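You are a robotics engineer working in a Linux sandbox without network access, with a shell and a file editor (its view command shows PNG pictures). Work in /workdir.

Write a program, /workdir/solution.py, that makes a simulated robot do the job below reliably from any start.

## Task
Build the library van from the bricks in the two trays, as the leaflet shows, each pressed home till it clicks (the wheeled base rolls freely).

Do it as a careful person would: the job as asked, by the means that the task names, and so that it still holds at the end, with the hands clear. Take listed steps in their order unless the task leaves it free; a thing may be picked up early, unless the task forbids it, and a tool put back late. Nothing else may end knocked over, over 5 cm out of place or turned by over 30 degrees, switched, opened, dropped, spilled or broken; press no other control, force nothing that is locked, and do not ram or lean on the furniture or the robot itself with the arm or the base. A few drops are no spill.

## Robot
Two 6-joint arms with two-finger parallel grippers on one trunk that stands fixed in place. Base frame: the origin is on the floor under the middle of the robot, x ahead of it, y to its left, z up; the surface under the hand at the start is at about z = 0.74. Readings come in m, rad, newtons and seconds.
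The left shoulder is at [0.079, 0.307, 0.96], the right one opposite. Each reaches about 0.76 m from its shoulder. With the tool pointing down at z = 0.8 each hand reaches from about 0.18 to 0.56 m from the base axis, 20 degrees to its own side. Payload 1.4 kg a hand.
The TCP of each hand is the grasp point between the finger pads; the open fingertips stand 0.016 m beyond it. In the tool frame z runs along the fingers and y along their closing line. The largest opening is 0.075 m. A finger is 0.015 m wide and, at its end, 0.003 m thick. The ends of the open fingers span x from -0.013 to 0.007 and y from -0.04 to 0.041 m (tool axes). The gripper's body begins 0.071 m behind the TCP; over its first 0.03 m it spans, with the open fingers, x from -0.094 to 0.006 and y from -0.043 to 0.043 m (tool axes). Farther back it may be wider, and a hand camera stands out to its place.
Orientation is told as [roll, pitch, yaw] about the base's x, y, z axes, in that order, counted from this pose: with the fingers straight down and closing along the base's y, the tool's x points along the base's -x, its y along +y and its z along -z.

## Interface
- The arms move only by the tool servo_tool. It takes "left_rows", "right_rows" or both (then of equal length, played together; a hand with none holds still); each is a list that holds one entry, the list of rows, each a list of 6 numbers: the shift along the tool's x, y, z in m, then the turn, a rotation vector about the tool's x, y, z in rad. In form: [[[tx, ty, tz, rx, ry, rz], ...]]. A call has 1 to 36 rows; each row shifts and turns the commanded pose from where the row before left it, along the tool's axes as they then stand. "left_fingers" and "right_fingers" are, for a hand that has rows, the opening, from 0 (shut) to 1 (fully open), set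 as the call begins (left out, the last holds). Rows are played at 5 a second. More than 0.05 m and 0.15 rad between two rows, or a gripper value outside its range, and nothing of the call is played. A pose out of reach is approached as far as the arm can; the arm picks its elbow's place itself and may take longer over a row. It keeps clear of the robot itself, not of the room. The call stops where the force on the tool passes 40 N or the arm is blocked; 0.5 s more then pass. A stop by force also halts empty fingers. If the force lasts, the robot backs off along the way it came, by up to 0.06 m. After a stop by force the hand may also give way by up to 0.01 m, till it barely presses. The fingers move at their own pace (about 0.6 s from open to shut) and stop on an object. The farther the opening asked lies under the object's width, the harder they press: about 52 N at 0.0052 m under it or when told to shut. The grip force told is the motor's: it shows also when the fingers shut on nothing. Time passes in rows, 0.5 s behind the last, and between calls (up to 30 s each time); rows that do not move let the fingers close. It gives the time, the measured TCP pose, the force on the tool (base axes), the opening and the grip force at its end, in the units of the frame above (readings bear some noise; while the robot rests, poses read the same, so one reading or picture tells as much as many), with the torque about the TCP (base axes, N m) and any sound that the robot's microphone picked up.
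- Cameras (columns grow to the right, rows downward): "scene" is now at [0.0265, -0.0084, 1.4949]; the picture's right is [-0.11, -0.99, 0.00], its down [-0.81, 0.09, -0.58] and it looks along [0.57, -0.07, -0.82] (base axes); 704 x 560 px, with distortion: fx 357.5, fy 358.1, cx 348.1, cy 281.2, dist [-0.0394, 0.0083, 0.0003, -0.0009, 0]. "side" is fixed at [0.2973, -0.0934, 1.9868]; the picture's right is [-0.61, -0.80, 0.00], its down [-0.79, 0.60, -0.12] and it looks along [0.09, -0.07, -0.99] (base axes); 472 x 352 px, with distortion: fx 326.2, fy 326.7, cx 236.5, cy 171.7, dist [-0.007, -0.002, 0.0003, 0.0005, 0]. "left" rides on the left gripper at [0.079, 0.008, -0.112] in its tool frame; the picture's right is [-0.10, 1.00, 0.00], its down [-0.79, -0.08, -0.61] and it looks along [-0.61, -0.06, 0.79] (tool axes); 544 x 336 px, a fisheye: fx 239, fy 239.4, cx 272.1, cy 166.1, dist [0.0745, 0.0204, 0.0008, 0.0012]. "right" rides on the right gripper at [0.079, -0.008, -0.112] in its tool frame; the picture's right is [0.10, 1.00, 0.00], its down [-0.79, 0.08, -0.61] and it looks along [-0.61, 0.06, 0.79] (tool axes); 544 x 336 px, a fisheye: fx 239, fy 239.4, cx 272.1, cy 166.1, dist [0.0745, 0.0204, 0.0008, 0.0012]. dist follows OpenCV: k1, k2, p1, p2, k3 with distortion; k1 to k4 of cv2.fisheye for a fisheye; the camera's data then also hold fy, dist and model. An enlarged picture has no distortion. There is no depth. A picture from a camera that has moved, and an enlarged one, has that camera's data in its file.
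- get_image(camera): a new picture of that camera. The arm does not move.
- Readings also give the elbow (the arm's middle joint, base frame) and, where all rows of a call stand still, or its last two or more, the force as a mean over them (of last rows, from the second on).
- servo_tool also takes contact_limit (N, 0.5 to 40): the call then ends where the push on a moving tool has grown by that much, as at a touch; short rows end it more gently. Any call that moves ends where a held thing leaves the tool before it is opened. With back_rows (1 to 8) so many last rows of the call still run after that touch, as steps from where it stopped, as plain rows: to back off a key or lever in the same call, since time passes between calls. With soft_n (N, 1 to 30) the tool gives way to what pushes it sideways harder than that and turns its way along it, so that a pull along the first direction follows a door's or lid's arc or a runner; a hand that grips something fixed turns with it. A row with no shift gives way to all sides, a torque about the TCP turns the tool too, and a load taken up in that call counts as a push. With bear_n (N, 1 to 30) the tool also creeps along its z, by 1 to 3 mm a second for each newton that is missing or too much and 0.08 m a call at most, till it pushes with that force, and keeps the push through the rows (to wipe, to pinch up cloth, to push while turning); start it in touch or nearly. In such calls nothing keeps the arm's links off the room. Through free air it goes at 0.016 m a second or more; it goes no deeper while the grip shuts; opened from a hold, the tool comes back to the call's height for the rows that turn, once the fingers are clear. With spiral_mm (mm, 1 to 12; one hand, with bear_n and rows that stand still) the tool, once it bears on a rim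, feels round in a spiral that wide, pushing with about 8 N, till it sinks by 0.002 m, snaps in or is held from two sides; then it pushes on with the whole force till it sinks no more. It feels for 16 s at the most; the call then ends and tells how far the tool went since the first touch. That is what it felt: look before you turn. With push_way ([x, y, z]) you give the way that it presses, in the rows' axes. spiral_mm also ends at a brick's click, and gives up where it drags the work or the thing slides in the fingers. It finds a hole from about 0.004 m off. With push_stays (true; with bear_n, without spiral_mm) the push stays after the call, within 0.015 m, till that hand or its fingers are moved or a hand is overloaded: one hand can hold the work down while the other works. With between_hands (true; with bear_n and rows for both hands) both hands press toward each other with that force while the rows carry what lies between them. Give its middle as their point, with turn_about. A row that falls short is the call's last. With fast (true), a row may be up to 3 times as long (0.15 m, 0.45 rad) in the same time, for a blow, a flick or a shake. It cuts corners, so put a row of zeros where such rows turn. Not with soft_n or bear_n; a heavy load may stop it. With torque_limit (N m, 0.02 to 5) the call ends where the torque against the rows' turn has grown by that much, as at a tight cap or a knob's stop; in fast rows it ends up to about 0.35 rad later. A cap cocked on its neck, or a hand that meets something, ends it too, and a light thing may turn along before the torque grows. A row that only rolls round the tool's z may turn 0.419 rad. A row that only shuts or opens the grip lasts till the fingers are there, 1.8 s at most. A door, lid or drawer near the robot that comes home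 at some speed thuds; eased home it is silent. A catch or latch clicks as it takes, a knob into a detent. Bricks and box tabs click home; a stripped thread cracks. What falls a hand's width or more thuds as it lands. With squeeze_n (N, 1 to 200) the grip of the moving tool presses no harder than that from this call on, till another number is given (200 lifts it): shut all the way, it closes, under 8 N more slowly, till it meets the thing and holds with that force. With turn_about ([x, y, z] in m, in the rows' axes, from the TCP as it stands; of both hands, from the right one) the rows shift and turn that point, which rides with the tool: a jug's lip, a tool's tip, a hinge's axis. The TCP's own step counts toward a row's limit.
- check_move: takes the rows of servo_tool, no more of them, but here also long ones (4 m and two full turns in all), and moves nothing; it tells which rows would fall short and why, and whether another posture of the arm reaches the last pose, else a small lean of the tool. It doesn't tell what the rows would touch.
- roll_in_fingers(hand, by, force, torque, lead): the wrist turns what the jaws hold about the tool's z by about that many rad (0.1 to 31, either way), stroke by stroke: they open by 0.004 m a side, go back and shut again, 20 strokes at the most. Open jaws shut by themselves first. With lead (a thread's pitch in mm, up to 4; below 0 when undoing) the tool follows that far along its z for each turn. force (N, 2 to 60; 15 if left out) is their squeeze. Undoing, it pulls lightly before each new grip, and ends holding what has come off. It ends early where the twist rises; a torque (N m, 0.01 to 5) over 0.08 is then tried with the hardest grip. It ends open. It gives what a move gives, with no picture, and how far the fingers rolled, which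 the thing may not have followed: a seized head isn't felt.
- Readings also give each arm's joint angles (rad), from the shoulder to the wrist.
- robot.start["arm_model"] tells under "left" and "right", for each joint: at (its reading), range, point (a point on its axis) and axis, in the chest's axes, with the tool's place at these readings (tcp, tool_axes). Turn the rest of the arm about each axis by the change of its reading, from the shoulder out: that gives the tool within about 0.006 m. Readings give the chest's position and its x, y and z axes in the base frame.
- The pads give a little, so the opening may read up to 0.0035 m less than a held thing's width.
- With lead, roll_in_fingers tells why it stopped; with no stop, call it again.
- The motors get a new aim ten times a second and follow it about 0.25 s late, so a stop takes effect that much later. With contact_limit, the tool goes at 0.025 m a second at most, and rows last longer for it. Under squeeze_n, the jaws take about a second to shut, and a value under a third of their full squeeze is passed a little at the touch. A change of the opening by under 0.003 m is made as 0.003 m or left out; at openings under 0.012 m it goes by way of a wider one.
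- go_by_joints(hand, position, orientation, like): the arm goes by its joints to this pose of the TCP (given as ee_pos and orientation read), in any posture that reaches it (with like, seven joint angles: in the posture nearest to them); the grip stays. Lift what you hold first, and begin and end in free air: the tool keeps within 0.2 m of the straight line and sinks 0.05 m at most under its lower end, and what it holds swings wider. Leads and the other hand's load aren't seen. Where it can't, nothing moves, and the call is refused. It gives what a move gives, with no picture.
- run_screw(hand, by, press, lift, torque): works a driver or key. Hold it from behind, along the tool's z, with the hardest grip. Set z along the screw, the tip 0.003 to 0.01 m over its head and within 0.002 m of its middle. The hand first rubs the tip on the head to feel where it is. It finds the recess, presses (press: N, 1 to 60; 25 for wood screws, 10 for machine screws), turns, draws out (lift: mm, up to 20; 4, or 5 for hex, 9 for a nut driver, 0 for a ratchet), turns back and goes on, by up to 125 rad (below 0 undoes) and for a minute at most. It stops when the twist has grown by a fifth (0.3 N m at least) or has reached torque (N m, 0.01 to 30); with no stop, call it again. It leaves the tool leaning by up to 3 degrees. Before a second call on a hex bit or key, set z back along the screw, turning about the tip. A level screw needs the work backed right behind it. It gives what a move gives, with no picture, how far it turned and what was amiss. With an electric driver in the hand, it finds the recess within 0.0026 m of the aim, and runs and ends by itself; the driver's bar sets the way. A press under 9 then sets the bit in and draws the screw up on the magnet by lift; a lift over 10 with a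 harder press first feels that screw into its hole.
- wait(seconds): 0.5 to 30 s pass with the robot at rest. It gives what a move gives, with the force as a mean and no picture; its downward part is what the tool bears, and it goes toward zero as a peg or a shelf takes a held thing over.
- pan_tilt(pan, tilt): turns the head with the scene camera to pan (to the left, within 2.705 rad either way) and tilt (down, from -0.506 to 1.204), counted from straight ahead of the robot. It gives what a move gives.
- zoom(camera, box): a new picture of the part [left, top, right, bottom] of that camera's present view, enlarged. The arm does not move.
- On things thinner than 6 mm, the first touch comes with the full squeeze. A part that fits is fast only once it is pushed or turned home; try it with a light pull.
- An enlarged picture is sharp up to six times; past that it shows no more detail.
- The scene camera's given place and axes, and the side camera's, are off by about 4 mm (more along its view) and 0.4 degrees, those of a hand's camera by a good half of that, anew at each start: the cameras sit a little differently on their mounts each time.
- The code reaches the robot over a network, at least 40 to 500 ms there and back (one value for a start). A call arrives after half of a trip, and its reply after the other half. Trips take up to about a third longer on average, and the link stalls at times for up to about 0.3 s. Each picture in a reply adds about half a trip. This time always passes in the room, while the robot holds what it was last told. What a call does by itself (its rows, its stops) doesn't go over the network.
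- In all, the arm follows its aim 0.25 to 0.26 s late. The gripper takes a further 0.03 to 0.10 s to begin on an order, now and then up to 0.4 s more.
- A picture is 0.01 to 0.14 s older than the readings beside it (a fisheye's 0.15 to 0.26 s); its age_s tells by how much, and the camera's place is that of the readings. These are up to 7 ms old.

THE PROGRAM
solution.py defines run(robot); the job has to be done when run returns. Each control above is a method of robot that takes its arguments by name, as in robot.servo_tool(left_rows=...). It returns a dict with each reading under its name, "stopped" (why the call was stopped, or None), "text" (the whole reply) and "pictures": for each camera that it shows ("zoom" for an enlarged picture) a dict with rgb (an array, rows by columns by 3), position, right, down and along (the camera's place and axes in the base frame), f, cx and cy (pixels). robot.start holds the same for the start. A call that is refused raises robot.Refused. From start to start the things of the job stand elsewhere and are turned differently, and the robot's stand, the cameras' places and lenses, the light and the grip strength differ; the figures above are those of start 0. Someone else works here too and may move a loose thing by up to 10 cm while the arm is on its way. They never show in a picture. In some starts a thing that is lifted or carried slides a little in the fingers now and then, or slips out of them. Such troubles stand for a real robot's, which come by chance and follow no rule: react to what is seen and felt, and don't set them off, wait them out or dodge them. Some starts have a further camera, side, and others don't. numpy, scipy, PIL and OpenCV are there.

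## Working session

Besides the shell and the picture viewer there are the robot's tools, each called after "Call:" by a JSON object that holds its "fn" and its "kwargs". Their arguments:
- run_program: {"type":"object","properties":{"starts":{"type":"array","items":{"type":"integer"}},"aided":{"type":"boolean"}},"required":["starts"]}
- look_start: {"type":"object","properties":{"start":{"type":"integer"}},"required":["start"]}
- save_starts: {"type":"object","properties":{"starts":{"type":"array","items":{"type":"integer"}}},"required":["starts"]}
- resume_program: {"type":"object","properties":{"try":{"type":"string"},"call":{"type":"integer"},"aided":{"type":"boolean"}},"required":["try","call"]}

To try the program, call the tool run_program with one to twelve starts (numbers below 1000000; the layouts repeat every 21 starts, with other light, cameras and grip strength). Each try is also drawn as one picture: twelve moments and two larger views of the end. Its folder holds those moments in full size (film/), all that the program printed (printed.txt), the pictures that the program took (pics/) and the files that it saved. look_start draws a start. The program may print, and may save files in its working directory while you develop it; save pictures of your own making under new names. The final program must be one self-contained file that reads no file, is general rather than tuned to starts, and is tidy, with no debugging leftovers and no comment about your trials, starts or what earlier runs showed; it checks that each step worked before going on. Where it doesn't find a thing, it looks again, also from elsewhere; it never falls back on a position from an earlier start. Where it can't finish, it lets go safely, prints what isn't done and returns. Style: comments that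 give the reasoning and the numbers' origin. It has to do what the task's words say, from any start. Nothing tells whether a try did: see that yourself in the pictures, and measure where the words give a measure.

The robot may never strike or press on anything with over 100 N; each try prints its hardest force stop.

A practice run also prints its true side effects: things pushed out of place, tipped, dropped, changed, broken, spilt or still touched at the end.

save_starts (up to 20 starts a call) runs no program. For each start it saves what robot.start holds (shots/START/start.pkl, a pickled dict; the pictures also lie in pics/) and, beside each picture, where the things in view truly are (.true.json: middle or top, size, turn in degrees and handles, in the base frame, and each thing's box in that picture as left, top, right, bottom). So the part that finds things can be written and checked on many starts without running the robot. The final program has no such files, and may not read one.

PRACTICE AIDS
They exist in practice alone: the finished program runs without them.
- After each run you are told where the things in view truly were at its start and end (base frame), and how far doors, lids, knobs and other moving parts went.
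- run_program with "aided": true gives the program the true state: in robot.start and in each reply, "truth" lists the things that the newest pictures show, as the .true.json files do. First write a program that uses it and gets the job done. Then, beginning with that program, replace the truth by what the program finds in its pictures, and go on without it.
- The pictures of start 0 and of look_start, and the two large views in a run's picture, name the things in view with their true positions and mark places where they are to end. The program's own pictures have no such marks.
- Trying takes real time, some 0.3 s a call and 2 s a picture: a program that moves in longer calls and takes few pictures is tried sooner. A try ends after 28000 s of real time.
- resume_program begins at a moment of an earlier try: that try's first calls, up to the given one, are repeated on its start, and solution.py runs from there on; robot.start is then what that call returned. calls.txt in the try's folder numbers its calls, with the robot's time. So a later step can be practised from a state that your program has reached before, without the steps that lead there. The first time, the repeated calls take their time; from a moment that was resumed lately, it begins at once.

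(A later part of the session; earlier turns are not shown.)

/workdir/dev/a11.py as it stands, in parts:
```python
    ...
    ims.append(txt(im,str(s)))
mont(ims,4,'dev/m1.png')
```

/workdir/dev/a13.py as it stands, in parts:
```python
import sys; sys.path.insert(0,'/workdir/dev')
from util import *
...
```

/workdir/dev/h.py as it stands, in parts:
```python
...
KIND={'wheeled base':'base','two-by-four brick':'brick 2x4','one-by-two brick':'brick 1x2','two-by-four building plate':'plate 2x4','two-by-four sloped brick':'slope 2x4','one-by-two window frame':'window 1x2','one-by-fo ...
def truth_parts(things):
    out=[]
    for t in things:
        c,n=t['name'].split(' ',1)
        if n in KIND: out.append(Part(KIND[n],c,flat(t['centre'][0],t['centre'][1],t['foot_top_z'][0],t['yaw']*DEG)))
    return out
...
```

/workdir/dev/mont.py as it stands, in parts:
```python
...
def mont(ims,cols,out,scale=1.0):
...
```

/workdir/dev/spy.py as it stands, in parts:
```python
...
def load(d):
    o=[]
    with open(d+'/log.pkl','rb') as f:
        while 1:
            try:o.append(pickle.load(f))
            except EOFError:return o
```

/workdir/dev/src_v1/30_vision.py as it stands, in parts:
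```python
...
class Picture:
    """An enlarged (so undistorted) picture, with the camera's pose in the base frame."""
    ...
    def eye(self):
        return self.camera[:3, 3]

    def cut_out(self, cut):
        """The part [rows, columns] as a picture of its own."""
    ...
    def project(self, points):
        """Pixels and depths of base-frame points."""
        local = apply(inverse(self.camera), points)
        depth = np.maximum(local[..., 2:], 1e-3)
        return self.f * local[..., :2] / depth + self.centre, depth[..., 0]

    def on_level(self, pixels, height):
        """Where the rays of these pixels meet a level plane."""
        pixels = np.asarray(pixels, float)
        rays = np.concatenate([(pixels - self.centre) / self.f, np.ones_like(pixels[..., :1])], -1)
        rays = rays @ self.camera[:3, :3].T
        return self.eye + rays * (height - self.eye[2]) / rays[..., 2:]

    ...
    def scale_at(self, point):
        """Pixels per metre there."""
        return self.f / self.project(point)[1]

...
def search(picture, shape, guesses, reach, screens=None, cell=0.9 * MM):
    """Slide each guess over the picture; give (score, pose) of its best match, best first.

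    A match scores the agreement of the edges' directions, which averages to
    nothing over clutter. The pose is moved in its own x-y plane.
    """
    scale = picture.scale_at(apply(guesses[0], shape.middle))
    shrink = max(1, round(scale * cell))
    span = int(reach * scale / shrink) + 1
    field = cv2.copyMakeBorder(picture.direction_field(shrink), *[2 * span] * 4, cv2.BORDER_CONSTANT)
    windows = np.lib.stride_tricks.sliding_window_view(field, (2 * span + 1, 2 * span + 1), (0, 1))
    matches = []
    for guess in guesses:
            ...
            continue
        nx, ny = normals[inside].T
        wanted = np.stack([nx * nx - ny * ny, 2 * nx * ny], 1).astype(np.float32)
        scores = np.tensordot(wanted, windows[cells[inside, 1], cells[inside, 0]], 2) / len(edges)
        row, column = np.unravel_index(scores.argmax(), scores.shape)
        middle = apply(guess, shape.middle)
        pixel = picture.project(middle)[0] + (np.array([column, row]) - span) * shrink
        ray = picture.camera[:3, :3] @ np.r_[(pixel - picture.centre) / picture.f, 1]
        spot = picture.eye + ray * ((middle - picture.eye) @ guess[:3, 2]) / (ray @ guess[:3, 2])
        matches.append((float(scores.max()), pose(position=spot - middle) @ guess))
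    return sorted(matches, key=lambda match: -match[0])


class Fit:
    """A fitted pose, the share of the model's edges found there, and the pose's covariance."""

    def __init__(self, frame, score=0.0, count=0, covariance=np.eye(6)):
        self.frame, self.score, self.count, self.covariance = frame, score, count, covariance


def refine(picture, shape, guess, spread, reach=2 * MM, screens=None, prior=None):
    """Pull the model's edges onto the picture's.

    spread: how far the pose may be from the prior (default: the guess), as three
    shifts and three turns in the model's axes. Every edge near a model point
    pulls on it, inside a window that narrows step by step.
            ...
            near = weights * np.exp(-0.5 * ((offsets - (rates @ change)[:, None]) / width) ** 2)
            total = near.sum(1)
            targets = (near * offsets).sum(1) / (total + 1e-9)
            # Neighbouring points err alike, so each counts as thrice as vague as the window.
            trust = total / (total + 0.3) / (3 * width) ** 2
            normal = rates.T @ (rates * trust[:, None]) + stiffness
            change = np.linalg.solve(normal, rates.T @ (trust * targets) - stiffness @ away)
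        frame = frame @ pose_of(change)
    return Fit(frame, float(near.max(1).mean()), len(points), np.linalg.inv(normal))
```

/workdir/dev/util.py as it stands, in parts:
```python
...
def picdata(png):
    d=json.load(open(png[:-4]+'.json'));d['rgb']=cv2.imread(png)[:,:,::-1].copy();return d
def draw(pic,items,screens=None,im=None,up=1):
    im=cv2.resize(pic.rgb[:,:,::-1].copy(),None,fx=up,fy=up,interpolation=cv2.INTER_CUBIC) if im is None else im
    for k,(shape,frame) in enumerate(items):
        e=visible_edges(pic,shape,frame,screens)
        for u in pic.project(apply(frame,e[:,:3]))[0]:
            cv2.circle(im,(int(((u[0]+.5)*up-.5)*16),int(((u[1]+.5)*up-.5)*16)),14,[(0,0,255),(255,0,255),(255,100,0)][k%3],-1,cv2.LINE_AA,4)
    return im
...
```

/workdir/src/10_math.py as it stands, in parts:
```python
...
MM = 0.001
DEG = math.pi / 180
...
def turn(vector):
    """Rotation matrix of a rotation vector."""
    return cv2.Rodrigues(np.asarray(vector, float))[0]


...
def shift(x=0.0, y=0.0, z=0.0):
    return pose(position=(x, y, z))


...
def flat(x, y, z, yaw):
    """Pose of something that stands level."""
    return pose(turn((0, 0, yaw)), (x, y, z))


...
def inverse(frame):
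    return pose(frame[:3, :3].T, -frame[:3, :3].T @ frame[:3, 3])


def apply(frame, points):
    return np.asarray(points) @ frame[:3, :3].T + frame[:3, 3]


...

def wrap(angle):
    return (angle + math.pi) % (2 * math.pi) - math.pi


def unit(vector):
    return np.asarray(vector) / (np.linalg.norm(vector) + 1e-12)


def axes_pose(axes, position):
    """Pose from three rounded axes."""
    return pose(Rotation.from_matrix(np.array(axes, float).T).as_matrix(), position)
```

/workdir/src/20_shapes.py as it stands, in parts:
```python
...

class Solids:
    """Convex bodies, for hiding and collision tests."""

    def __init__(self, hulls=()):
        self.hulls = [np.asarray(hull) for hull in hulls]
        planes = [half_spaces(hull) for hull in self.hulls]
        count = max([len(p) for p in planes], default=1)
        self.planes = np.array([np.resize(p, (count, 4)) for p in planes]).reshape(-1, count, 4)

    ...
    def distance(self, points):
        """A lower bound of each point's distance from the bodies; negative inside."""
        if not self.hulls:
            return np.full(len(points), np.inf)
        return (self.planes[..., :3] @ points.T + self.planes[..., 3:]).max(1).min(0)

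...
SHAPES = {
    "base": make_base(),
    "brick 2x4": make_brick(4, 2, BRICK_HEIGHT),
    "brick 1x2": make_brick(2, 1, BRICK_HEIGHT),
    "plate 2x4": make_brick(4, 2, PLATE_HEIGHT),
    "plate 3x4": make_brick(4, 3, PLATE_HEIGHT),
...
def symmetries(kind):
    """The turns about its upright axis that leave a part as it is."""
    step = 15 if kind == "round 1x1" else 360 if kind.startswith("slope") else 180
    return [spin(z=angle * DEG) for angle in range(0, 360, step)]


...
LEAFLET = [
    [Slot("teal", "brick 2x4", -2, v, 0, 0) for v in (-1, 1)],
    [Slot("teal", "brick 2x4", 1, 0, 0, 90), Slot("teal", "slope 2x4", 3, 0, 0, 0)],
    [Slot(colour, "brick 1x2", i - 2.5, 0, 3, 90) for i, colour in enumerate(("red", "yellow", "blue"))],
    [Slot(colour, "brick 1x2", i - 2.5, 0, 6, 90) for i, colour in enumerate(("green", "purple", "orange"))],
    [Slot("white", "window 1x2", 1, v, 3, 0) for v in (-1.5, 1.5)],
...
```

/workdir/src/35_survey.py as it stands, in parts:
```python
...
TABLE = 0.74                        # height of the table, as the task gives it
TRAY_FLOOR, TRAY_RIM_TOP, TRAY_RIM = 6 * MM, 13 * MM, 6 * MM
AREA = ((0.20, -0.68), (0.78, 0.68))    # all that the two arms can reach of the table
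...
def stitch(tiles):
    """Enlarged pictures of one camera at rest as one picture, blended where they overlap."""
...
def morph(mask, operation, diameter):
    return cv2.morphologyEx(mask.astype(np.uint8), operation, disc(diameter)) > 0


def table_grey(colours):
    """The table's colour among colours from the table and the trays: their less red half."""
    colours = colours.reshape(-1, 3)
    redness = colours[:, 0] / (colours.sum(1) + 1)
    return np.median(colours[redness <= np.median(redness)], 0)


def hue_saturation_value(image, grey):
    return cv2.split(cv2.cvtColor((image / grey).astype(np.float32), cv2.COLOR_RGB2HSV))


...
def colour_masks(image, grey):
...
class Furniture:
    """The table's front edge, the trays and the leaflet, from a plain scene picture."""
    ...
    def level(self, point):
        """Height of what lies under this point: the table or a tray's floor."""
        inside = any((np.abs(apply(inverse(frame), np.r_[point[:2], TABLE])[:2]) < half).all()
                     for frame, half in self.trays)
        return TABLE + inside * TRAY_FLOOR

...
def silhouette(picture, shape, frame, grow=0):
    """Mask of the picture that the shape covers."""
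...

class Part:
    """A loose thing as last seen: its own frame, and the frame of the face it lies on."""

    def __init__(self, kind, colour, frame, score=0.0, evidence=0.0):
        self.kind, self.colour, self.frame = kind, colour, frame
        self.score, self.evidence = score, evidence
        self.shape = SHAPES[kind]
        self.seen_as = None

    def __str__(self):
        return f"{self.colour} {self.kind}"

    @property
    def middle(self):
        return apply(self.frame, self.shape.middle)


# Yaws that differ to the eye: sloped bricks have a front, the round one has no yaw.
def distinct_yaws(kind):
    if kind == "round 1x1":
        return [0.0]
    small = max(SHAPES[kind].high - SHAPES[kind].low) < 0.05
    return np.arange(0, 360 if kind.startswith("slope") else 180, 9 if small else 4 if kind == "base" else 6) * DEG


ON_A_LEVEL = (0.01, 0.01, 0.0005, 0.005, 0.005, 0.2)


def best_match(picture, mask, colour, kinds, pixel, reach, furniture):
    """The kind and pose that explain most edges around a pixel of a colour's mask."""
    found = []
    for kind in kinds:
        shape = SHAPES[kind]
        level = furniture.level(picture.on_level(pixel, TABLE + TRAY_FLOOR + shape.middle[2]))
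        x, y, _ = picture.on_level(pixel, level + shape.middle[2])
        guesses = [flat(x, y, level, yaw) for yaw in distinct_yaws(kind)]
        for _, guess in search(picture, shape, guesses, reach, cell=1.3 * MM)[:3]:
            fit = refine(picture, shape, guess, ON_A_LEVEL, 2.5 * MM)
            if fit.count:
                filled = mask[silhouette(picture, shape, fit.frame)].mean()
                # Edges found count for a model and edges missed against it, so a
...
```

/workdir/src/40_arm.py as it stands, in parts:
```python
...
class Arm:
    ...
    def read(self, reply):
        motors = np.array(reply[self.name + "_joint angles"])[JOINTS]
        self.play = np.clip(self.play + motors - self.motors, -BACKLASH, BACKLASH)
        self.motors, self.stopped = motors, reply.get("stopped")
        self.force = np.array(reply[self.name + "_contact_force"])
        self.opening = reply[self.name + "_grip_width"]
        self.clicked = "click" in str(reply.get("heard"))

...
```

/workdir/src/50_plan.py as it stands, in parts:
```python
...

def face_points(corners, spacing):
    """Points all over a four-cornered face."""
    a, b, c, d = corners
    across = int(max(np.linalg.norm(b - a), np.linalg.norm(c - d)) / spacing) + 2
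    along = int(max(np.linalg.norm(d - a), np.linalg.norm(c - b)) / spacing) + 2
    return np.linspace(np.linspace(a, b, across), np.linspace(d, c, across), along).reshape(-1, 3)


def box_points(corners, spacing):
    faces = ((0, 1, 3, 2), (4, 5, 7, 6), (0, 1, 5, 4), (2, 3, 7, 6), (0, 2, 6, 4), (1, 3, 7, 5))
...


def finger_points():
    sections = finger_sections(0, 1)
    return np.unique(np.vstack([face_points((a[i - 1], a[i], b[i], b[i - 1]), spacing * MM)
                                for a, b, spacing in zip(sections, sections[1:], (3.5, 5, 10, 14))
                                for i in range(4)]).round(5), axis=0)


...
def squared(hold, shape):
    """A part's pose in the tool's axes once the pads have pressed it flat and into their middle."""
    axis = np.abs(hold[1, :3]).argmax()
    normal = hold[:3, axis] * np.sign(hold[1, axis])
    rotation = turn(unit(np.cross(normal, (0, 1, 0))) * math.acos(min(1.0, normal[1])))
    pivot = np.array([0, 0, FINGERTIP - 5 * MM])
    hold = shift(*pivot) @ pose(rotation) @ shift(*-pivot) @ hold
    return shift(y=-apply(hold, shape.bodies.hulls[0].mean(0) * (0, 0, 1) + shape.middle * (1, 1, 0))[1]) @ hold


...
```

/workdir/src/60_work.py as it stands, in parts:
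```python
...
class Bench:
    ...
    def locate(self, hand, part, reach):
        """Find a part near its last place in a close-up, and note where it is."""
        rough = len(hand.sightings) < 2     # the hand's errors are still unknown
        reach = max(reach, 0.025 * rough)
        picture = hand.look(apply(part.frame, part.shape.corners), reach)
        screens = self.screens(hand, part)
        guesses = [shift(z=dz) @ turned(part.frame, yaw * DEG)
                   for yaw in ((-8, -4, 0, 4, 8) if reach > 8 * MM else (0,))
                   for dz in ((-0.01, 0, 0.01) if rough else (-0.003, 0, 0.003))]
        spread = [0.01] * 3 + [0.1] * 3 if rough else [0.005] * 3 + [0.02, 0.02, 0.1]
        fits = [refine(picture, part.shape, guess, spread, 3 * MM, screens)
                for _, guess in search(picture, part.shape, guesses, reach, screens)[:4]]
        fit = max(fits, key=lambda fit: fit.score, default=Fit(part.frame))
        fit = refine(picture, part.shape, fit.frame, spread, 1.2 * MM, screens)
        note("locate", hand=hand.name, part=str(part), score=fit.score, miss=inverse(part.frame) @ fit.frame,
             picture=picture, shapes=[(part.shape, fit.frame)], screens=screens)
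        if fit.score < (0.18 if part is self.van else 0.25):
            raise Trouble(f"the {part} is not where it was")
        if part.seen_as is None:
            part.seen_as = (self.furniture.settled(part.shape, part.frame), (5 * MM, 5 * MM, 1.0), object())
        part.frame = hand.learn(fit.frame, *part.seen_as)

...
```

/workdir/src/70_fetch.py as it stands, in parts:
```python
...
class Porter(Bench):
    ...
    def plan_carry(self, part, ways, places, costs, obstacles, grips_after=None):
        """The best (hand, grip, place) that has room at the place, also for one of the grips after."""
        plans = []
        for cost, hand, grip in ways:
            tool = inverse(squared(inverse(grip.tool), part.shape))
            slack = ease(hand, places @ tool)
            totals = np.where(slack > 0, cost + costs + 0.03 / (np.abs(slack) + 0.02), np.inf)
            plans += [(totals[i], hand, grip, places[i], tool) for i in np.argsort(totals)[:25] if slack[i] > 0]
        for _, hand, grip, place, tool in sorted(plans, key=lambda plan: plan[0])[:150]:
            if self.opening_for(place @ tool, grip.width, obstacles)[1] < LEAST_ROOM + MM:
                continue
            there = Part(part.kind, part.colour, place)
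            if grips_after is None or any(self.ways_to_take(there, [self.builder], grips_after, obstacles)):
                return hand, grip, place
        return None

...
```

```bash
        """Whether the part can go in as it is held; its frame is turned to suit the slot."""
        hand = self.builder
        rooms = [(self.room_to_mount(slot, inverse(hand.hold @ symmetry), hand.opening + MM), hand.hold @ symmetry)
                 for symmetry in symmetries(slot.kind)]
        room, hand.hold = max(rooms, key=lambda pair: min(pair[0], 4 * MM) + MM * hand.slack(
            self.van.frame @ slot.frame @ inverse(pair[1])))
        note("  will do", room=room * 1e3, upright=float(np.arccos(-hand.hold[2, 2]) / DEG))
        return room > 0.5 * MM and -hand.hold[2, 2] > math.cos(8 * DEG)

    def free_side(self, slot):
        """The way (slot's axes) that leads away from the part's neighbours; nil if it has none."""
        neighbours = self.van.shape.bodies.moved(inverse(slot.frame))
        points = box_points(SHAPES[slot.kind].box.hulls[0], 4 * MM)
        points = points[points[:, 2] > 2 * MM]
        ways = np.array([(x, y, 0) for x in (-1, 0, 1) for y in (-1, 0, 1)])
        blocked = np.array([neighbours.distance(points + 1.5 * MM * way).min() < 0 for way in ways])
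        return unit(-ways[blocked].sum(0))

    def measure(self, slot):
        """The held part's pose in its slot's frame, from one picture that shows both."""
        hand, van, shape = self.builder, self.van, SHAPES[slot.kind]
        held = hand.tool @ hand.hold
        around = apply(van.frame @ slot.frame, box_corners((-0.03, -0.03, 0), (0.03, 0.03, 0)))
        picture = hand.look(np.vstack([apply(held, shape.corners), around]), 4 * MM)
        fingers = hand.finger_screens()
        part = refine(picture, shape, held, [0.002] * 3 + [0.008] * 3, 1.2 * MM, fingers)
        screens = fingers + shape.solids.moved(part.frame)
        level = flat(*van.frame[:3, 3], yaw_of(van.frame))
        spread = [0.004] * 3 + [0.008, 0.008, 0.03]
        # A stud's inner rim can be taken for its outer one, so the fit starts from several places.
        guesses = [van.frame] + [match for _, match in search(
            picture, van.shape, [shift(z=z * MM) @ van.frame for z in (-1.5, 0, 1.5)], 6 * MM, screens, 0.6 * MM)]
        fit = max((refine(picture, van.shape, guess, spread, 1.5 * MM, screens, level) for guess in guesses),
                  key=lambda fit: fit.score)
        fit = refine(picture, van.shape, fit.frame, spread, 0.8 * MM, screens, level)
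        seen = inverse(fit.frame @ slot.frame) @ part.frame
        note("measure", seen=seen, scores=np.array([part.score, fit.score]), van=inverse(van.frame) @ fit.frame,
             force=hand.force, picture=picture, shapes=[(shape, part.frame), (van.shape, fit.frame)],
             screens=[fingers, screens], keep=(slot.kind, len(self.mounted), slot.frame, hand.tool, hand.opening))
        if part.score < 0.18 or fit.score < 0.12:
            raise Trouble(f"the {hand.held} or the van is not where it was")
        hand.hold, van.frame, van.seen_as = inverse(hand.tool) @ part.frame, fit.frame, None
        return seen

    def rates(self, slot, joints):
        """How each joint shifts and turns the held part, in the slot's axes."""
        hand, axes = self.builder, (self.van.frame @ slot.frame)[:3, :3]
        rates = hand.link.jacobian(hand.true_joints(joints), hand.hold[:3, 3])
        return np.vstack([axes.T @ rates[:3], axes.T @ rates[3:]])

    def come_down(self, slot, away):
        """Bring the part to just over its slot, with the wrist drawn back from the neighbours.

        Gives the ways in which the wrist's joints are to come on from there.
        """
        hand, van = self.builder, self.van
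        lean = spin(*np.cross((0, 0, 1), away) * 0.3 * DEG)     # its top must not meet a neighbour first
        height = van.shape.high[2] - slot.frame[2, 3] + 9 * MM
        for attempt in range(4):
            landing = hand.joints_for(van.frame @ slot.frame @ shift(z=TOUCH) @ lean @ inverse(hand.hold))
            rates, ways = self.rates(slot, landing), np.zeros(6)
            ways[WRIST] = np.where(away @ rates[:3, WRIST] > 0, -1, 1)
            goal = landing - ways * RUN_UP
            goal[SHOULDER] += (HOVER + STUD_HEIGHT - TOUCH) / rates[2, SHOULDER]
            low = hand.tool_at(goal)
            high = shift(z=max(height - HOVER - STUD_HEIGHT, 0.012)) @ low
            if attempt and np.linalg.norm((hand.tool - high)[:2, 3]) < (1 + 0.5 * attempt) * MM:
                break
            hand.poise(high, low)
            self.measure(slot)
        hand.glide(shift(z=low[2, 3] - hand.tool[2, 3]) @ hand.tool, step=0.005)
        return ways

    def line_up(self, slot, ways, aim):
        """Shift the part with the wrist until the shoulder alone would set it on its studs.

        The wrist's joints are the finest, as they are nearest. Each stops up to half
        a millimetre off by chance, so those that are off go back and come again.
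        Gives the spot where it will land and its height, or None if it has to come down anew.
        """
        hand = self.builder
        lever = np.linalg.norm(SHAPES[slot.kind].high[:2] - PITCH / 2 + SIDE_GAP)    # of its farthest studs
        for attempt in range(25):
            seen, rates = twist_of(self.measure(slot)), self.rates(slot, hand.joints)
            drop = rates[:, SHOULDER] / rates[2, SHOULDER]
            landing, rates = seen - drop * (seen[2] - TOUCH), rates - np.outer(drop, rates[2])
            miss, askew = landing - np.r_[aim.spot, 0, 0, 0, 0], abs(landing[5]) * lever > (0.16 + 0.005 * attempt) * MM
            note("  land at", at=pose_of(landing), promise=float(aim.promise(landing[:2])))
            if not askew and aim.promise(landing[:2]) > 0.85 - 0.015 * attempt:
                return landing[:2], seen[2]
            moving, wanted = (WRIST, [0, 1, 5]) if askew else (WRIST[:2], [0, 1])
            change = np.zeros(6)
            change[moving] = -np.linalg.solve(rates[np.ix_(wanted, moving)], miss[wanted])
            if np.linalg.norm((landing + rates @ change)[3:5]) > 1.5 * DEG or seen[2] < STUD_HEIGHT + 1.2 * MM:
                return None
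            shifts = np.abs(change) * np.linalg.norm(rates[:2], axis=0)
            again = (ways != 0) if askew else shifts >= min(0.15 * MM, shifts.max())
            hand.settle(hand.joints + change, ways * again)
        return None

    def press(self, slot, height):
        """Set the part down with the shoulder and press ever harder; whether it is seated."""
        hand = self.builder
        rates = self.rates(slot, hand.joints)
        touching = hand.aim.copy()
        touching[SHOULDER] = (hand.motors[SHOULDER] + (3 * MM - height) / rates[2, SHOULDER]
                              + hand.link.dead_band(hand.joints)[SHOULDER] + 0.006)
        hand.command(list(np.linspace(hand.aim, touching, 8)[1:]) + [touching])
        per_newton, clicked, seen = -rates[2] / STIFFNESS, hand.clicked, self.measure(slot)
        for force in (5, 10, 15, 20, 25, 30):
            pushing = touching + force * per_newton
            hand.command(list(np.linspace(hand.aim, pushing, 5)[1:]) + [pushing] * 4)
            clicked |= hand.clicked
            note("  press", n=force, clicked=hand.clicked)
            seen = self.measure(slot)
            if seen[2, 3] < 1.5 * MM and force >= 15 or seen[2, 3] > 3.6 * MM and force >= 15:
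                break
        hand.command(list(np.linspace(hand.aim, touching, 5)[1:]))
        hand.command([hand.motors] * 2)
        return seen[2, 3] < 1.5 * MM

    def mount(self, slot):
        hand, van, part = self.builder, self.van, self.builder.held
        note("MOUNT", slot=str(slot))
        above = van.frame @ slot.frame @ shift(z=van.shape.high[2] - slot.frame[2, 3] + 0.025)
        self.travel(hand, hand.joints_for(above @ inverse(hand.hold)))
        self.check_hold(hand)
        self.locate(hand, van, 0.012)
        away, aim, ways = self.free_side(slot), Aim(unit(hand.hold[0, :2])), None
        for _ in range(14):
            if ways is None:
                ways = self.come_down(slot, away)
            lined_up = self.line_up(slot, ways, aim)
            if lined_up is None:
                hand.glide(shift(z=van.shape.high[2] - slot.frame[2, 3] + 3 * MM) @ hand.tool)
                ways = None
                continue
            spot, height = lined_up
            if self.press(slot, height):
                break
            note("MISSED", spot=spot * 1e3)
            aim.missed(spot)
            hand.follow(joint_path(hand.joints, hand.joints + np.eye(6)[SHOULDER] * (HOVER + MM)
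                                   / self.rates(slot, hand.joints)[2, SHOULDER]))
        else:
            raise Trouble(f"the {part} does not find its studs")
        note("SEATED", seen=self.measure(slot), spot=spot * 1e3, view=hand.hold[0, :2])
        self.parts.remove(part)
        self.mounted.append(slot)
        van.shape = van.shape.joined(part.shape, slot.frame)
        self.let_go(hand, hand.opening + 8 * MM)
        self.locate(hand, van, 8 * MM)

    def advance(self, slot):
        """One move toward having the slot filled."""
        hand, grips = self.builder, self.grips_to_mount(slot)
        parts = [part for part in self.parts if (part.colour, part.kind) == (slot.colour, slot.kind)]
        if not parts or not grips:
            raise Trouble(f"no {slot.colour} {slot.kind} is to be seen" if grips else f"the {slot} is out of reach")
        ways = [(*way, part) for part in parts
                for way in itertools.islice(self.ways_to_take(part, [hand], grips, self.obstacles(part)), 4)]
        if ways:
            _, _, grip, part = min(ways, key=lambda way: way[0])
            self.pick(hand, part, grip)
            return self.mount(slot) if self.hold_will_do(slot) else self.set_aside(hand, grips)
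        part = min(parts, key=lambda part: min(hand.link.reach(part.middle) for hand in self.hands))
        self.bring(part, lambda obstacles: self.places_for_builder(part, grips, obstacles), grips)
EOF
python - <<'EOF'
s=open('/workdir/src/10_math.py').read()
s=s.replace('''def inverse(frame):''','''def turned(frame, yaw):
    """The pose turned about the upright through its origin."""
    return pose(turn((0, 0, yaw)) @ frame[:3, :3], frame[:3, 3])


def inverse(frame):''')
open('/workdir/src/10_math.py','w').write(s)
s=open('/workdir/src/35_survey.py').read()
s=s.replace('''        return TABLE + inside * TRAY_FLOOR
''','''        return TABLE + inside * TRAY_FLOOR

    def settled(self, shape, frame):
        """The pose in which a part near this one lies flat on what is under it."""
        axis = np.abs(frame[2, :3]).argmax()
        up = frame[:3, axis] * np.sign(frame[2, axis])
        rotation = turn(unit(np.cross(up, (0, 0, 1))) * math.acos(min(1.0, up[2]))) @ frame[:3, :3]
        height = self.level(apply(frame, shape.middle)) - (shape.corners @ rotation[2]).min()
        return pose(rotation, (*frame[:2, 3], height))
''')
open('/workdir/src/35_survey.py','w').write(s)
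s=open('/workdir/src/60_work.py').read()
s=s.replace("self.furniture, self.van, self.parts = None, None, []","self.furniture, self.van, self.parts, self.mounted = None, None, [], []")
s=s.replace("        hand.span = np.ptp(apply(hand.hold, part.shape.bodies.hulls[0 if part is self.van else -1])[:, 1])\n","")
open('/workdir/src/60_work.py','w').write(s)
EOF
python dev/t2.py | head -1; cat shots/9/pics/*scene.true.json | head -c 1200; python - <<'EOF'
import json,glob
for s in range(20):
    th=set()
    for f in glob.glob(f'/workdir/shots/{s}/pics/*.true.json'):
        for t in json.load(open(f))['things']: th.add((t['name'],tuple(t['centre'])))
    print(s,len(th),end='; ')
print(sorted({n for n,_ in th}))
EOF
```

```text
[0.    0.001 0.002 0.001 0.    0.   ] 0.0009887218475341797 0.24029430508744598 [[-2.583 -1.536  0.035 -1.536  0.035 -2.059]
{"time_s": 0.0, "things": [{"name": "black wheeled base", "centre": [0.498, 0.054, 0.758], "size": [0.128, 0.09, 0.036], "yaw": -87.0, "tilt": 0, "foot_top_z": [0.74, 0.776], "box": [350, 238, 394, 263]}, {"name": "teal two-by-four brick", "centre": [0.521, -0.1, 0.752], "size": [0.064, 0.032, 0.023], "yaw": 19.0, "tilt": 0, "foot_top_z": [0.74, 0.763], "box": [414, 246, 426, 267]}, {"name": "teal two-by-four brick", "centre": [0.588, -0.358, 0.758], "size": [0.064, 0.032, 0.023], "yaw": -21.0, "tilt": 0, "foot_top_z": [0.746, 0.769], "box": [497, 243, 516, 265]}, {"name": "teal two-by-four brick", "centre": [0.461, 0.329, 0.758], "size": [0.064, 0.032, 0.023], "yaw": -158.0, "tilt": 0, "foot_top_z": [0.746, 0.769], "box": [277, 235, 289, 256]}, {"name": "teal two-by-four sloped brick", "centre": [0.276, -0.195, 0.752], "size": [0.032, 0.064, 0.023], "yaw": -47.0, "tilt": 0, "foot_top_z": [0.74, 0.763], "box": [434, 326, 459, 353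]}, {"name": "red one-by-two brick", "centre": [0.352, 0.422, 0.758], "size": [0.032, 0.016, 0.023], "yaw": -174.0, "tilt": 0, "foot_top_z": [0.746, 0.769], "box": [237, 263, 246, 276]}, {"name": "yellow one-by-two brick", "centre": [0.543, 0.182, 0.752], "0 16; 1 16; 2 16; 3 16; 4 16; 5 16; 6 16; 7 16; 8 16; 9 16; 10 16; 11 16; 12 16; 13 16; 14 16; 15 16; 16 16; 17 16; 18 16; 19 16; ['black wheeled base', 'blue one-by-two brick', 'green one-by-two brick', 'orange one-by-two brick', 'purple one-by-two brick', 'red one-by-two brick', 'teal two-by-four brick', 'teal two-by-four building plate', 'teal two-by-four sloped brick', 'white one-by-four window frame', 'white one-by-two window frame', 'yellow one-by-two brick']
```

```bash
cd /workdir && python - <<'EOF'
s=open('src/30_vision.py').read()
s=s.replace('''    nothing over clutter. The pose is moved in its own x-y plane.''','''    nothing over clutter. The pose is moved square to its most upright axis.''')
s=s.replace('''        spot = picture.eye + ray * ((middle - picture.eye) @ guess[:3, 2]) / (ray @ guess[:3, 2])
''','''        normal = guess[:3, upright_axis(guess)]
        spot = picture.eye + ray * ((middle - picture.eye) @ normal) / (ray @ normal)
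''')
s=s.replace('''class Fit:
    """A fitted pose, the share of the model's edges found there, and the pose's covariance."""

    def __init__(self, frame, score=0.0, count=0, covariance=np.eye(6)):
        self.frame, self.score, self.count, self.covariance = frame, score, count, covariance
''','''class Fit:
    """A fitted pose, the share of the model's edge points found there, and how many there are."""

    def __init__(self, frame, score=0.0, count=0):
        self.frame, self.score, self.count = frame, score, count


def lying_spread(frame, sideways, height, tilt, yaw):
    """The spread, for refine, of something that lies on a level."""
    upright = np.arange(3) == upright_axis(frame)
    return np.r_[np.where(upright, height, sideways), np.where(upright, yaw, tilt)]
''').replace(", len(points), np.linalg.inv(normal))",", len(points))")
open('src/30_vision.py','w').write(s)
s=open('src/10_math.py').read()
s=s.replace('''def wrap(angle):''','''def upright_axis(frame):
    return np.abs(frame[2, :3]).argmax()


def wrap(angle):''')
s=s.replace('''def axes_pose(''','''def turn_onto(vector, goal):
    """The least rotation that takes one unit vector to the other."""
    return turn(unit(np.cross(vector, goal)) * math.acos(min(1.0, np.dot(vector, goal))))


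def axes_pose(''')
open('src/10_math.py','w').write(s)
s=open('src/50_plan.py').read()
s=s.replace('''    normal = hold[:3, axis] * np.sign(hold[1, axis])
    rotation = turn(unit(np.cross(normal, (0, 1, 0))) * math.acos(min(1.0, normal[1])))
''','''    rotation = turn_onto(hold[:3, axis] * np.sign(hold[1, axis]), (0, 1, 0))
''').replace("apply(hold, shape.bodies.hulls[0].mean(0) * (0, 0, 1) + shape.middle * (1, 1, 0))[1]","apply(hold, shape.middle)[1]")
open('src/50_plan.py','w').write(s)
s=open('src/60_work.py').read()
s=s.replace("else [0.005] * 3 + [0.02, 0.02, 0.1]","else lying_spread(part.frame, 0.005, 0.005, 0.02, 0.1)")
open('src/60_work.py','w').write(s)

s=open('src/35_survey.py').read()
s=s.replace('''        axis = np.abs(frame[2, :3]).argmax()
        up = frame[:3, axis] * np.sign(frame[2, axis])
        rotation = turn(unit(np.cross(up, (0, 0, 1))) * math.acos(min(1.0, up[2]))) @ frame[:3, :3]
''','''        axis = upright_axis(frame)
        rotation = turn_onto(frame[:3, axis] * np.sign(frame[2, axis]), (0, 0, 1)) @ frame[:3, :3]
''')
s=s.replace('''    def settled(self''','''    def on_leaflet(self, x, y):
        """Mask of the points of the table that lie behind the leaflet's foot."""
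        if self.leaflet is None:
            return np.zeros(x.shape, bool)
        (x0, y0), (x1, y1) = self.leaflet
        return (x > np.interp(y, (y0, y1), (x0, x1)) - 6 * MM) & (y > y0 - 0.01) & (y < y1 + 0.01)

    def settled(self''')
a=s.index('class Part:')
s=s[:a]+'''class Part:
    """A loose thing as last seen."""

    def __init__(self, colour, kind, frame=np.eye(4), shape=None):
        self.colour, self.kind, self.frame, self.shape = colour, kind, frame, shape or SHAPES[kind]
        self.evidence = 0.0     # how clearly the scene camera showed it
        self.seen_as = None     # what ties a hand's sightings of it together

    def __str__(self):
        return f"{self.colour} {self.kind}"

    @property
    def middle(self):
        return apply(self.frame, self.shape.middle)

    def overlaps(self, other):
        inner = box_points(self.shape.middle + (self.shape.box.hulls[0] - self.shape.middle) * 0.75, 5 * MM)
        return other.shape.box.distance(apply(inverse(other.frame) @ self.frame, inner)).min() < -MM


def distinct_yaws(model):
    """The yaws that differ to the eye, as closely as the part's size needs."""
    upright = model.frame[2, 2] > 0.9
    span = 360 // len(symmetries(model.kind)) if upright and model.shape is SHAPES[model.kind] else 360
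    size = max(model.shape.high - model.shape.low)
    return np.arange(0, span, 15 if size < 0.025 else 9 if size < 0.05 else 6 if size < 0.1 else 4) * DEG


def matches_near(picture, mask, models, pixel, reach, furniture):
    """Parts like these models (which give a kind and how it lies) around a pixel of a colour's mask."""
    for model in models:
        shape = model.shape
        lying = furniture.settled(shape, shift(*picture.on_level(pixel, TABLE + 0.015)) @ model.frame)
        middle = apply(lying, shape.middle)
        spot = picture.on_level(pixel, middle[2])
        guesses = [flat(*spot, yaw) @ shift(*-middle) @ lying for yaw in distinct_yaws(model)]
        for _, guess in search(picture, shape, guesses, reach, cell=1.3 * MM)[:3]:
            guess = furniture.settled(shape, guess)
            fit = refine(picture, shape, guess, lying_spread(guess, 0.01, 0.0005, 0.005, 0.2), 2.5 * MM)
            if fit.count:
                part = Part(model.colour, model.kind, fit.frame, shape)
                filled = mask[silhouette(picture, shape, fit.frame)].mean()
                # Edges found count for a model and edges missed against it, so a
                # small part does not win by fitting a piece of a large one.
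                part.evidence = fit.count * (fit.score * min(1.0, filled / 0.8) - 0.2)
                part.score = fit.score
                yield part


def best_set(candidates, wanted):
    """Of these candidates, those with most evidence that neither overlap nor are more than is wanted."""
    distinct = []
    for part in sorted(candidates, key=lambda part: -part.evidence):
        if not any(other.kind == part.kind and np.linalg.norm(other.middle - part.middle) < 5 * MM
                   for other in distinct):
            distinct.append(part)

    def best(rest, wanted):
        rest = [part for part in rest if part.kind in wanted]
        if not rest:
            return []
        first, still_wanted = rest[0], list(wanted)
        still_wanted.remove(first.kind)
        apart = [part for part in rest[1:] if not clashes[id(first), id(part)]]
        return max([first] + best(apart, still_wanted), best(rest[1:], wanted),
                   key=lambda parts: sum(part.evidence for part in parts))

    distinct = distinct[:18]
    clashes = {(id(a), id(b)): a.overlaps(b) or b.overlaps(a) for a, b in itertools.combinations(distinct, 2)}
    return best(distinct, wanted)


class Overview:
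    """The scene camera's enlarged view of the table, sorted by colours."""

    def __init__(self, picture, furniture):
        self.picture, self.furniture = picture, furniture
        pixels = np.dstack(np.meshgrid(*(np.arange(n, dtype=np.float32) for n in picture.size)))
        x, y, _ = cv2.split(picture.on_level(pixels, TABLE + 0.02))
        self.open = (x > furniture.front - 0.01) & (x < AREA[1][0]) & (np.abs(y) < AREA[1][1])
        grey = table_grey(picture.smooth[self.open & (x > 0.32) & (x < 0.66) & (np.abs(y) < 0.45)][::50])
        self.open &= ~furniture.on_leaflet(*cv2.split(picture.on_level(pixels, TABLE))[:2])
        self.colours = colour_masks(picture.smooth, grey)
        # White parts hardly differ from the table in colour, but they are full of edges.
        _, saturation, value = hue_saturation_value(picture.smooth, grey)
        coloured = np.any(list(self.colours.values()), 0) | (saturation > 0.28)
        steep = np.sqrt((picture.slopes[0] ** 2 + picture.slopes[1] ** 2).mean(2)) > 1.3 * picture.faint
        edgy = morph(steep & self.open & ~morph(coloured, cv2.MORPH_DILATE, 9), cv2.MORPH_CLOSE, 19)
        self.seeds = dict(self.colours, white=morph(edgy, cv2.MORPH_OPEN, 9),
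                          black=morph(morph(self.colours["black"], cv2.MORPH_CLOSE, 9), cv2.MORPH_OPEN, 11))
        self.colours["white"] = ~coloured & (value > 0.6)
        self.colours["black"] = self.colours["black"] | coloured | edgy     # the base gets built on

    def candidates(self, models):
        """All that looks like one of these models, which are of one colour."""
        picture, colour, found = self.picture, models[0].colour, []
        rest = morph(self.seeds[colour] & self.open, cv2.MORPH_OPEN, 3)
        for _ in range(30):
            # The thickest patch that is left comes first.
            density = cv2.blur(rest.astype(np.float32), (41, 41))
            pixel = np.array(cv2.minMaxLoc(cv2.blur(density, (21, 21)))[3])
            scale = picture.scale_at(picture.on_level(pixel, TABLE))
            if density.max() * 41 ** 2 < 110 * (MM * scale) ** 2:
                break
            reach = 0.07 if colour == "black" else 0.03
            half = int((reach + max(max(model.shape.high - model.shape.low) for model in models) * 0.7) * scale)
            corner = np.maximum(pixel - half, 0)
            cut = np.s_[corner[1]:pixel[1] + half, corner[0]:pixel[0] + half]
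            detail = picture.cut_out(cut)
            parts = [part for part in matches_near(detail, self.colours[colour][cut] & self.open[cut], models,
                                                   pixel - corner, reach, self.furniture) if part.evidence > 5]
            found += parts
            before = rest[cut].sum()
            for part in sorted(parts, key=lambda part: -part.evidence)[:1]:
                rest[cut] &= ~silhouette(detail, part.shape, part.frame, grow=5)
            if before - rest[cut].sum() < 100:
                rest = cv2.circle(rest.astype(np.uint8), tuple(map(int, pixel)), 32, 0, -1) > 0
        return found

    def find(self, wanted):
        """The wanted parts (models, one for each), as far as they are found. They get masked out."""
        parts = []
        for colour in sorted({model.colour for model in wanted}, key=lambda colour: colour == "white"):
            models = [model for model in wanted if model.colour == colour]
            found = best_set(self.candidates(list({model.kind: model for model in models}.values())),
                             [model.kind for model in models])
            for part in found:
                self.open &= ~silhouette(self.picture, part.shape, part.frame)
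            parts += found
        return parts
'''
# box_points is needed earlier
p=open('src/50_plan.py').read()
a=p.index('def face_points');b=p.index('def finger_points')
fp=p[a:b];open('src/50_plan.py','w').write(p[:a]+p[b:])
t=open('src/20_shapes.py').read().replace('class Solids:',fp+'class Solids:');open('src/20_shapes.py','w').write(t)
open('src/35_survey.py','w').write(s)
s=open('src/70_fetch.py').read().replace("Part(part.kind, part.colour, place)","Part(part.colour, part.kind, place)");open('src/70_fetch.py','w').write(s)
s=open('dev/h.py').read().replace("Part(KIND[n],c,","Part(c,KIND[n],");open('dev/h.py','w').write(s)
EOF
cat > dev/s2.py <<'EOF'
import sys,time,pickle,collections; sys.path.insert(0,'/workdir/dev')
from util import *
W=[Part(s.colour,s.kind) for st in LEAFLET for s in st]
ims=[]
for d in sys.argv[1:]:
    t=time.time();s=int(d.split('start')[1])%21
    fu=Furniture(picdata(sorted(glob.glob(f'{d}/pics/*_scene.png'))[1]))
    Z=[picdata(f) for f in sorted(glob.glob(f'{d}/pics/*_zoom.png'))[:8]]
    pic=Picture(stitch(Z));O=Overview(pic,fu)
    P=O.find([Part('black','base')]);P+=O.find(W)
    c=collections.Counter(map(str,P));w=collections.Counter(map(str,W));w['black base']=1
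    th={}
    for f in glob.glob(f'shots/{s}/pics/*.true.json'):
        for t_ in json.load(open(f))['things']: th[(t_['name'],tuple(t_['centre']))]=t_
    e=np.array([min((p.middle-t['centre'] for p in P),key=np.linalg.norm) for t in th.values()])*1e3
    print(d,'%.1fs'%(time.time()-t),'missing',dict(w-c),' '.join('%s%s:%.2f/%d'%(p.colour[0],p.kind[0]+p.kind[-3::2],p.score,p.evidence) for p in P if p.colour in('white','black') or p.evidence<25),'err',e.mean(0).round(1),abs(e-e.mean(0)).max(0).round(1))
    im=draw(pic,[(p.shape,p.frame) for p in P])
    for T,h in fu.trays: cv2.polylines(im,[pic.project(apply(T,[(a*h[0],b*h[1],TRAY_RIM_TOP) for a,b in((1,1),(1,-1),(-1,-1),(-1,1))]))[0].astype(np.int32)],True,(255,0,0))
    cv2.polylines(im,[pic.project(np.c_[fu.leaflet,[.74,.74]])[0].astype(np.int32),pic.project(np.array([(fu.front,y,.74) for y in(-.5,.5)]))[0].astype(np.int32)],False,(255,0,0),2)
    ims.append(im[150:1000,150:2350])
mont(ims,2,'dev/m1.png',.45 if len(ims)>2 else .8)
EOF
python dev/s2.py runs/005_start{0,1,3,5,6,8}
```

```text
runs/005_start0 14.6s missing {} bbae:0.48/490 or11:0.45/22 gb12:0.56/20 wp34:0.50/192 ww14:0.60/176 ww14:0.42/89 ww12:0.50/77 ww12:0.39/52 err [-1.5  4.1 -0. ] [1.7 1.4 0.4]
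runs/005_start1 15.8s missing {} bbae:0.46/478 or11:0.50/23 wp34:0.49/184 ww14:0.51/126 ww14:0.44/98 ww12:0.51/77 ww12:0.44/62 err [1.9 0.2 0. ] [1.4 2.3 0.4]
runs/005_start3 14.8s missing {} bbae:0.34/253 pb12:0.36/17 or11:0.40/10 wp34:0.39/120 ww14:0.40/86 ww14:0.37/69 ww12:0.44/68 ww12:0.45/64 err [14.7  9.8 -1.9] [ 89.2 137.3   7.4]
runs/005_start5 15.6s missing {} bbae:0.34/251 or11:0.46/18 wp34:0.43/151 ww14:0.49/132 ww14:0.44/97 ww12:0.43/60 ww12:0.41/53 err [ 4.   7.3 -0.8] [ 92.9 110.2   8.4]
runs/005_start6 18.4s missing {} bbae:0.35/264 ww14:0.52/134 wp34:0.41/133 ww14:0.48/116 ww12:0.52/91 ww12:0.50/76 err [ 8.2 -3.3 -0.9] [ 65.  154.7  14.3]
runs/005_start8 14.7s missing {} bbae:0.40/369 or11:0.44/19 wp34:0.43/146 ww14:0.47/109 ww14:0.43/101 ww12:0.52/84 ww12:0.46/67 err [ 3.1  7.3 -0.2] [45.9 88.   2.6]
```

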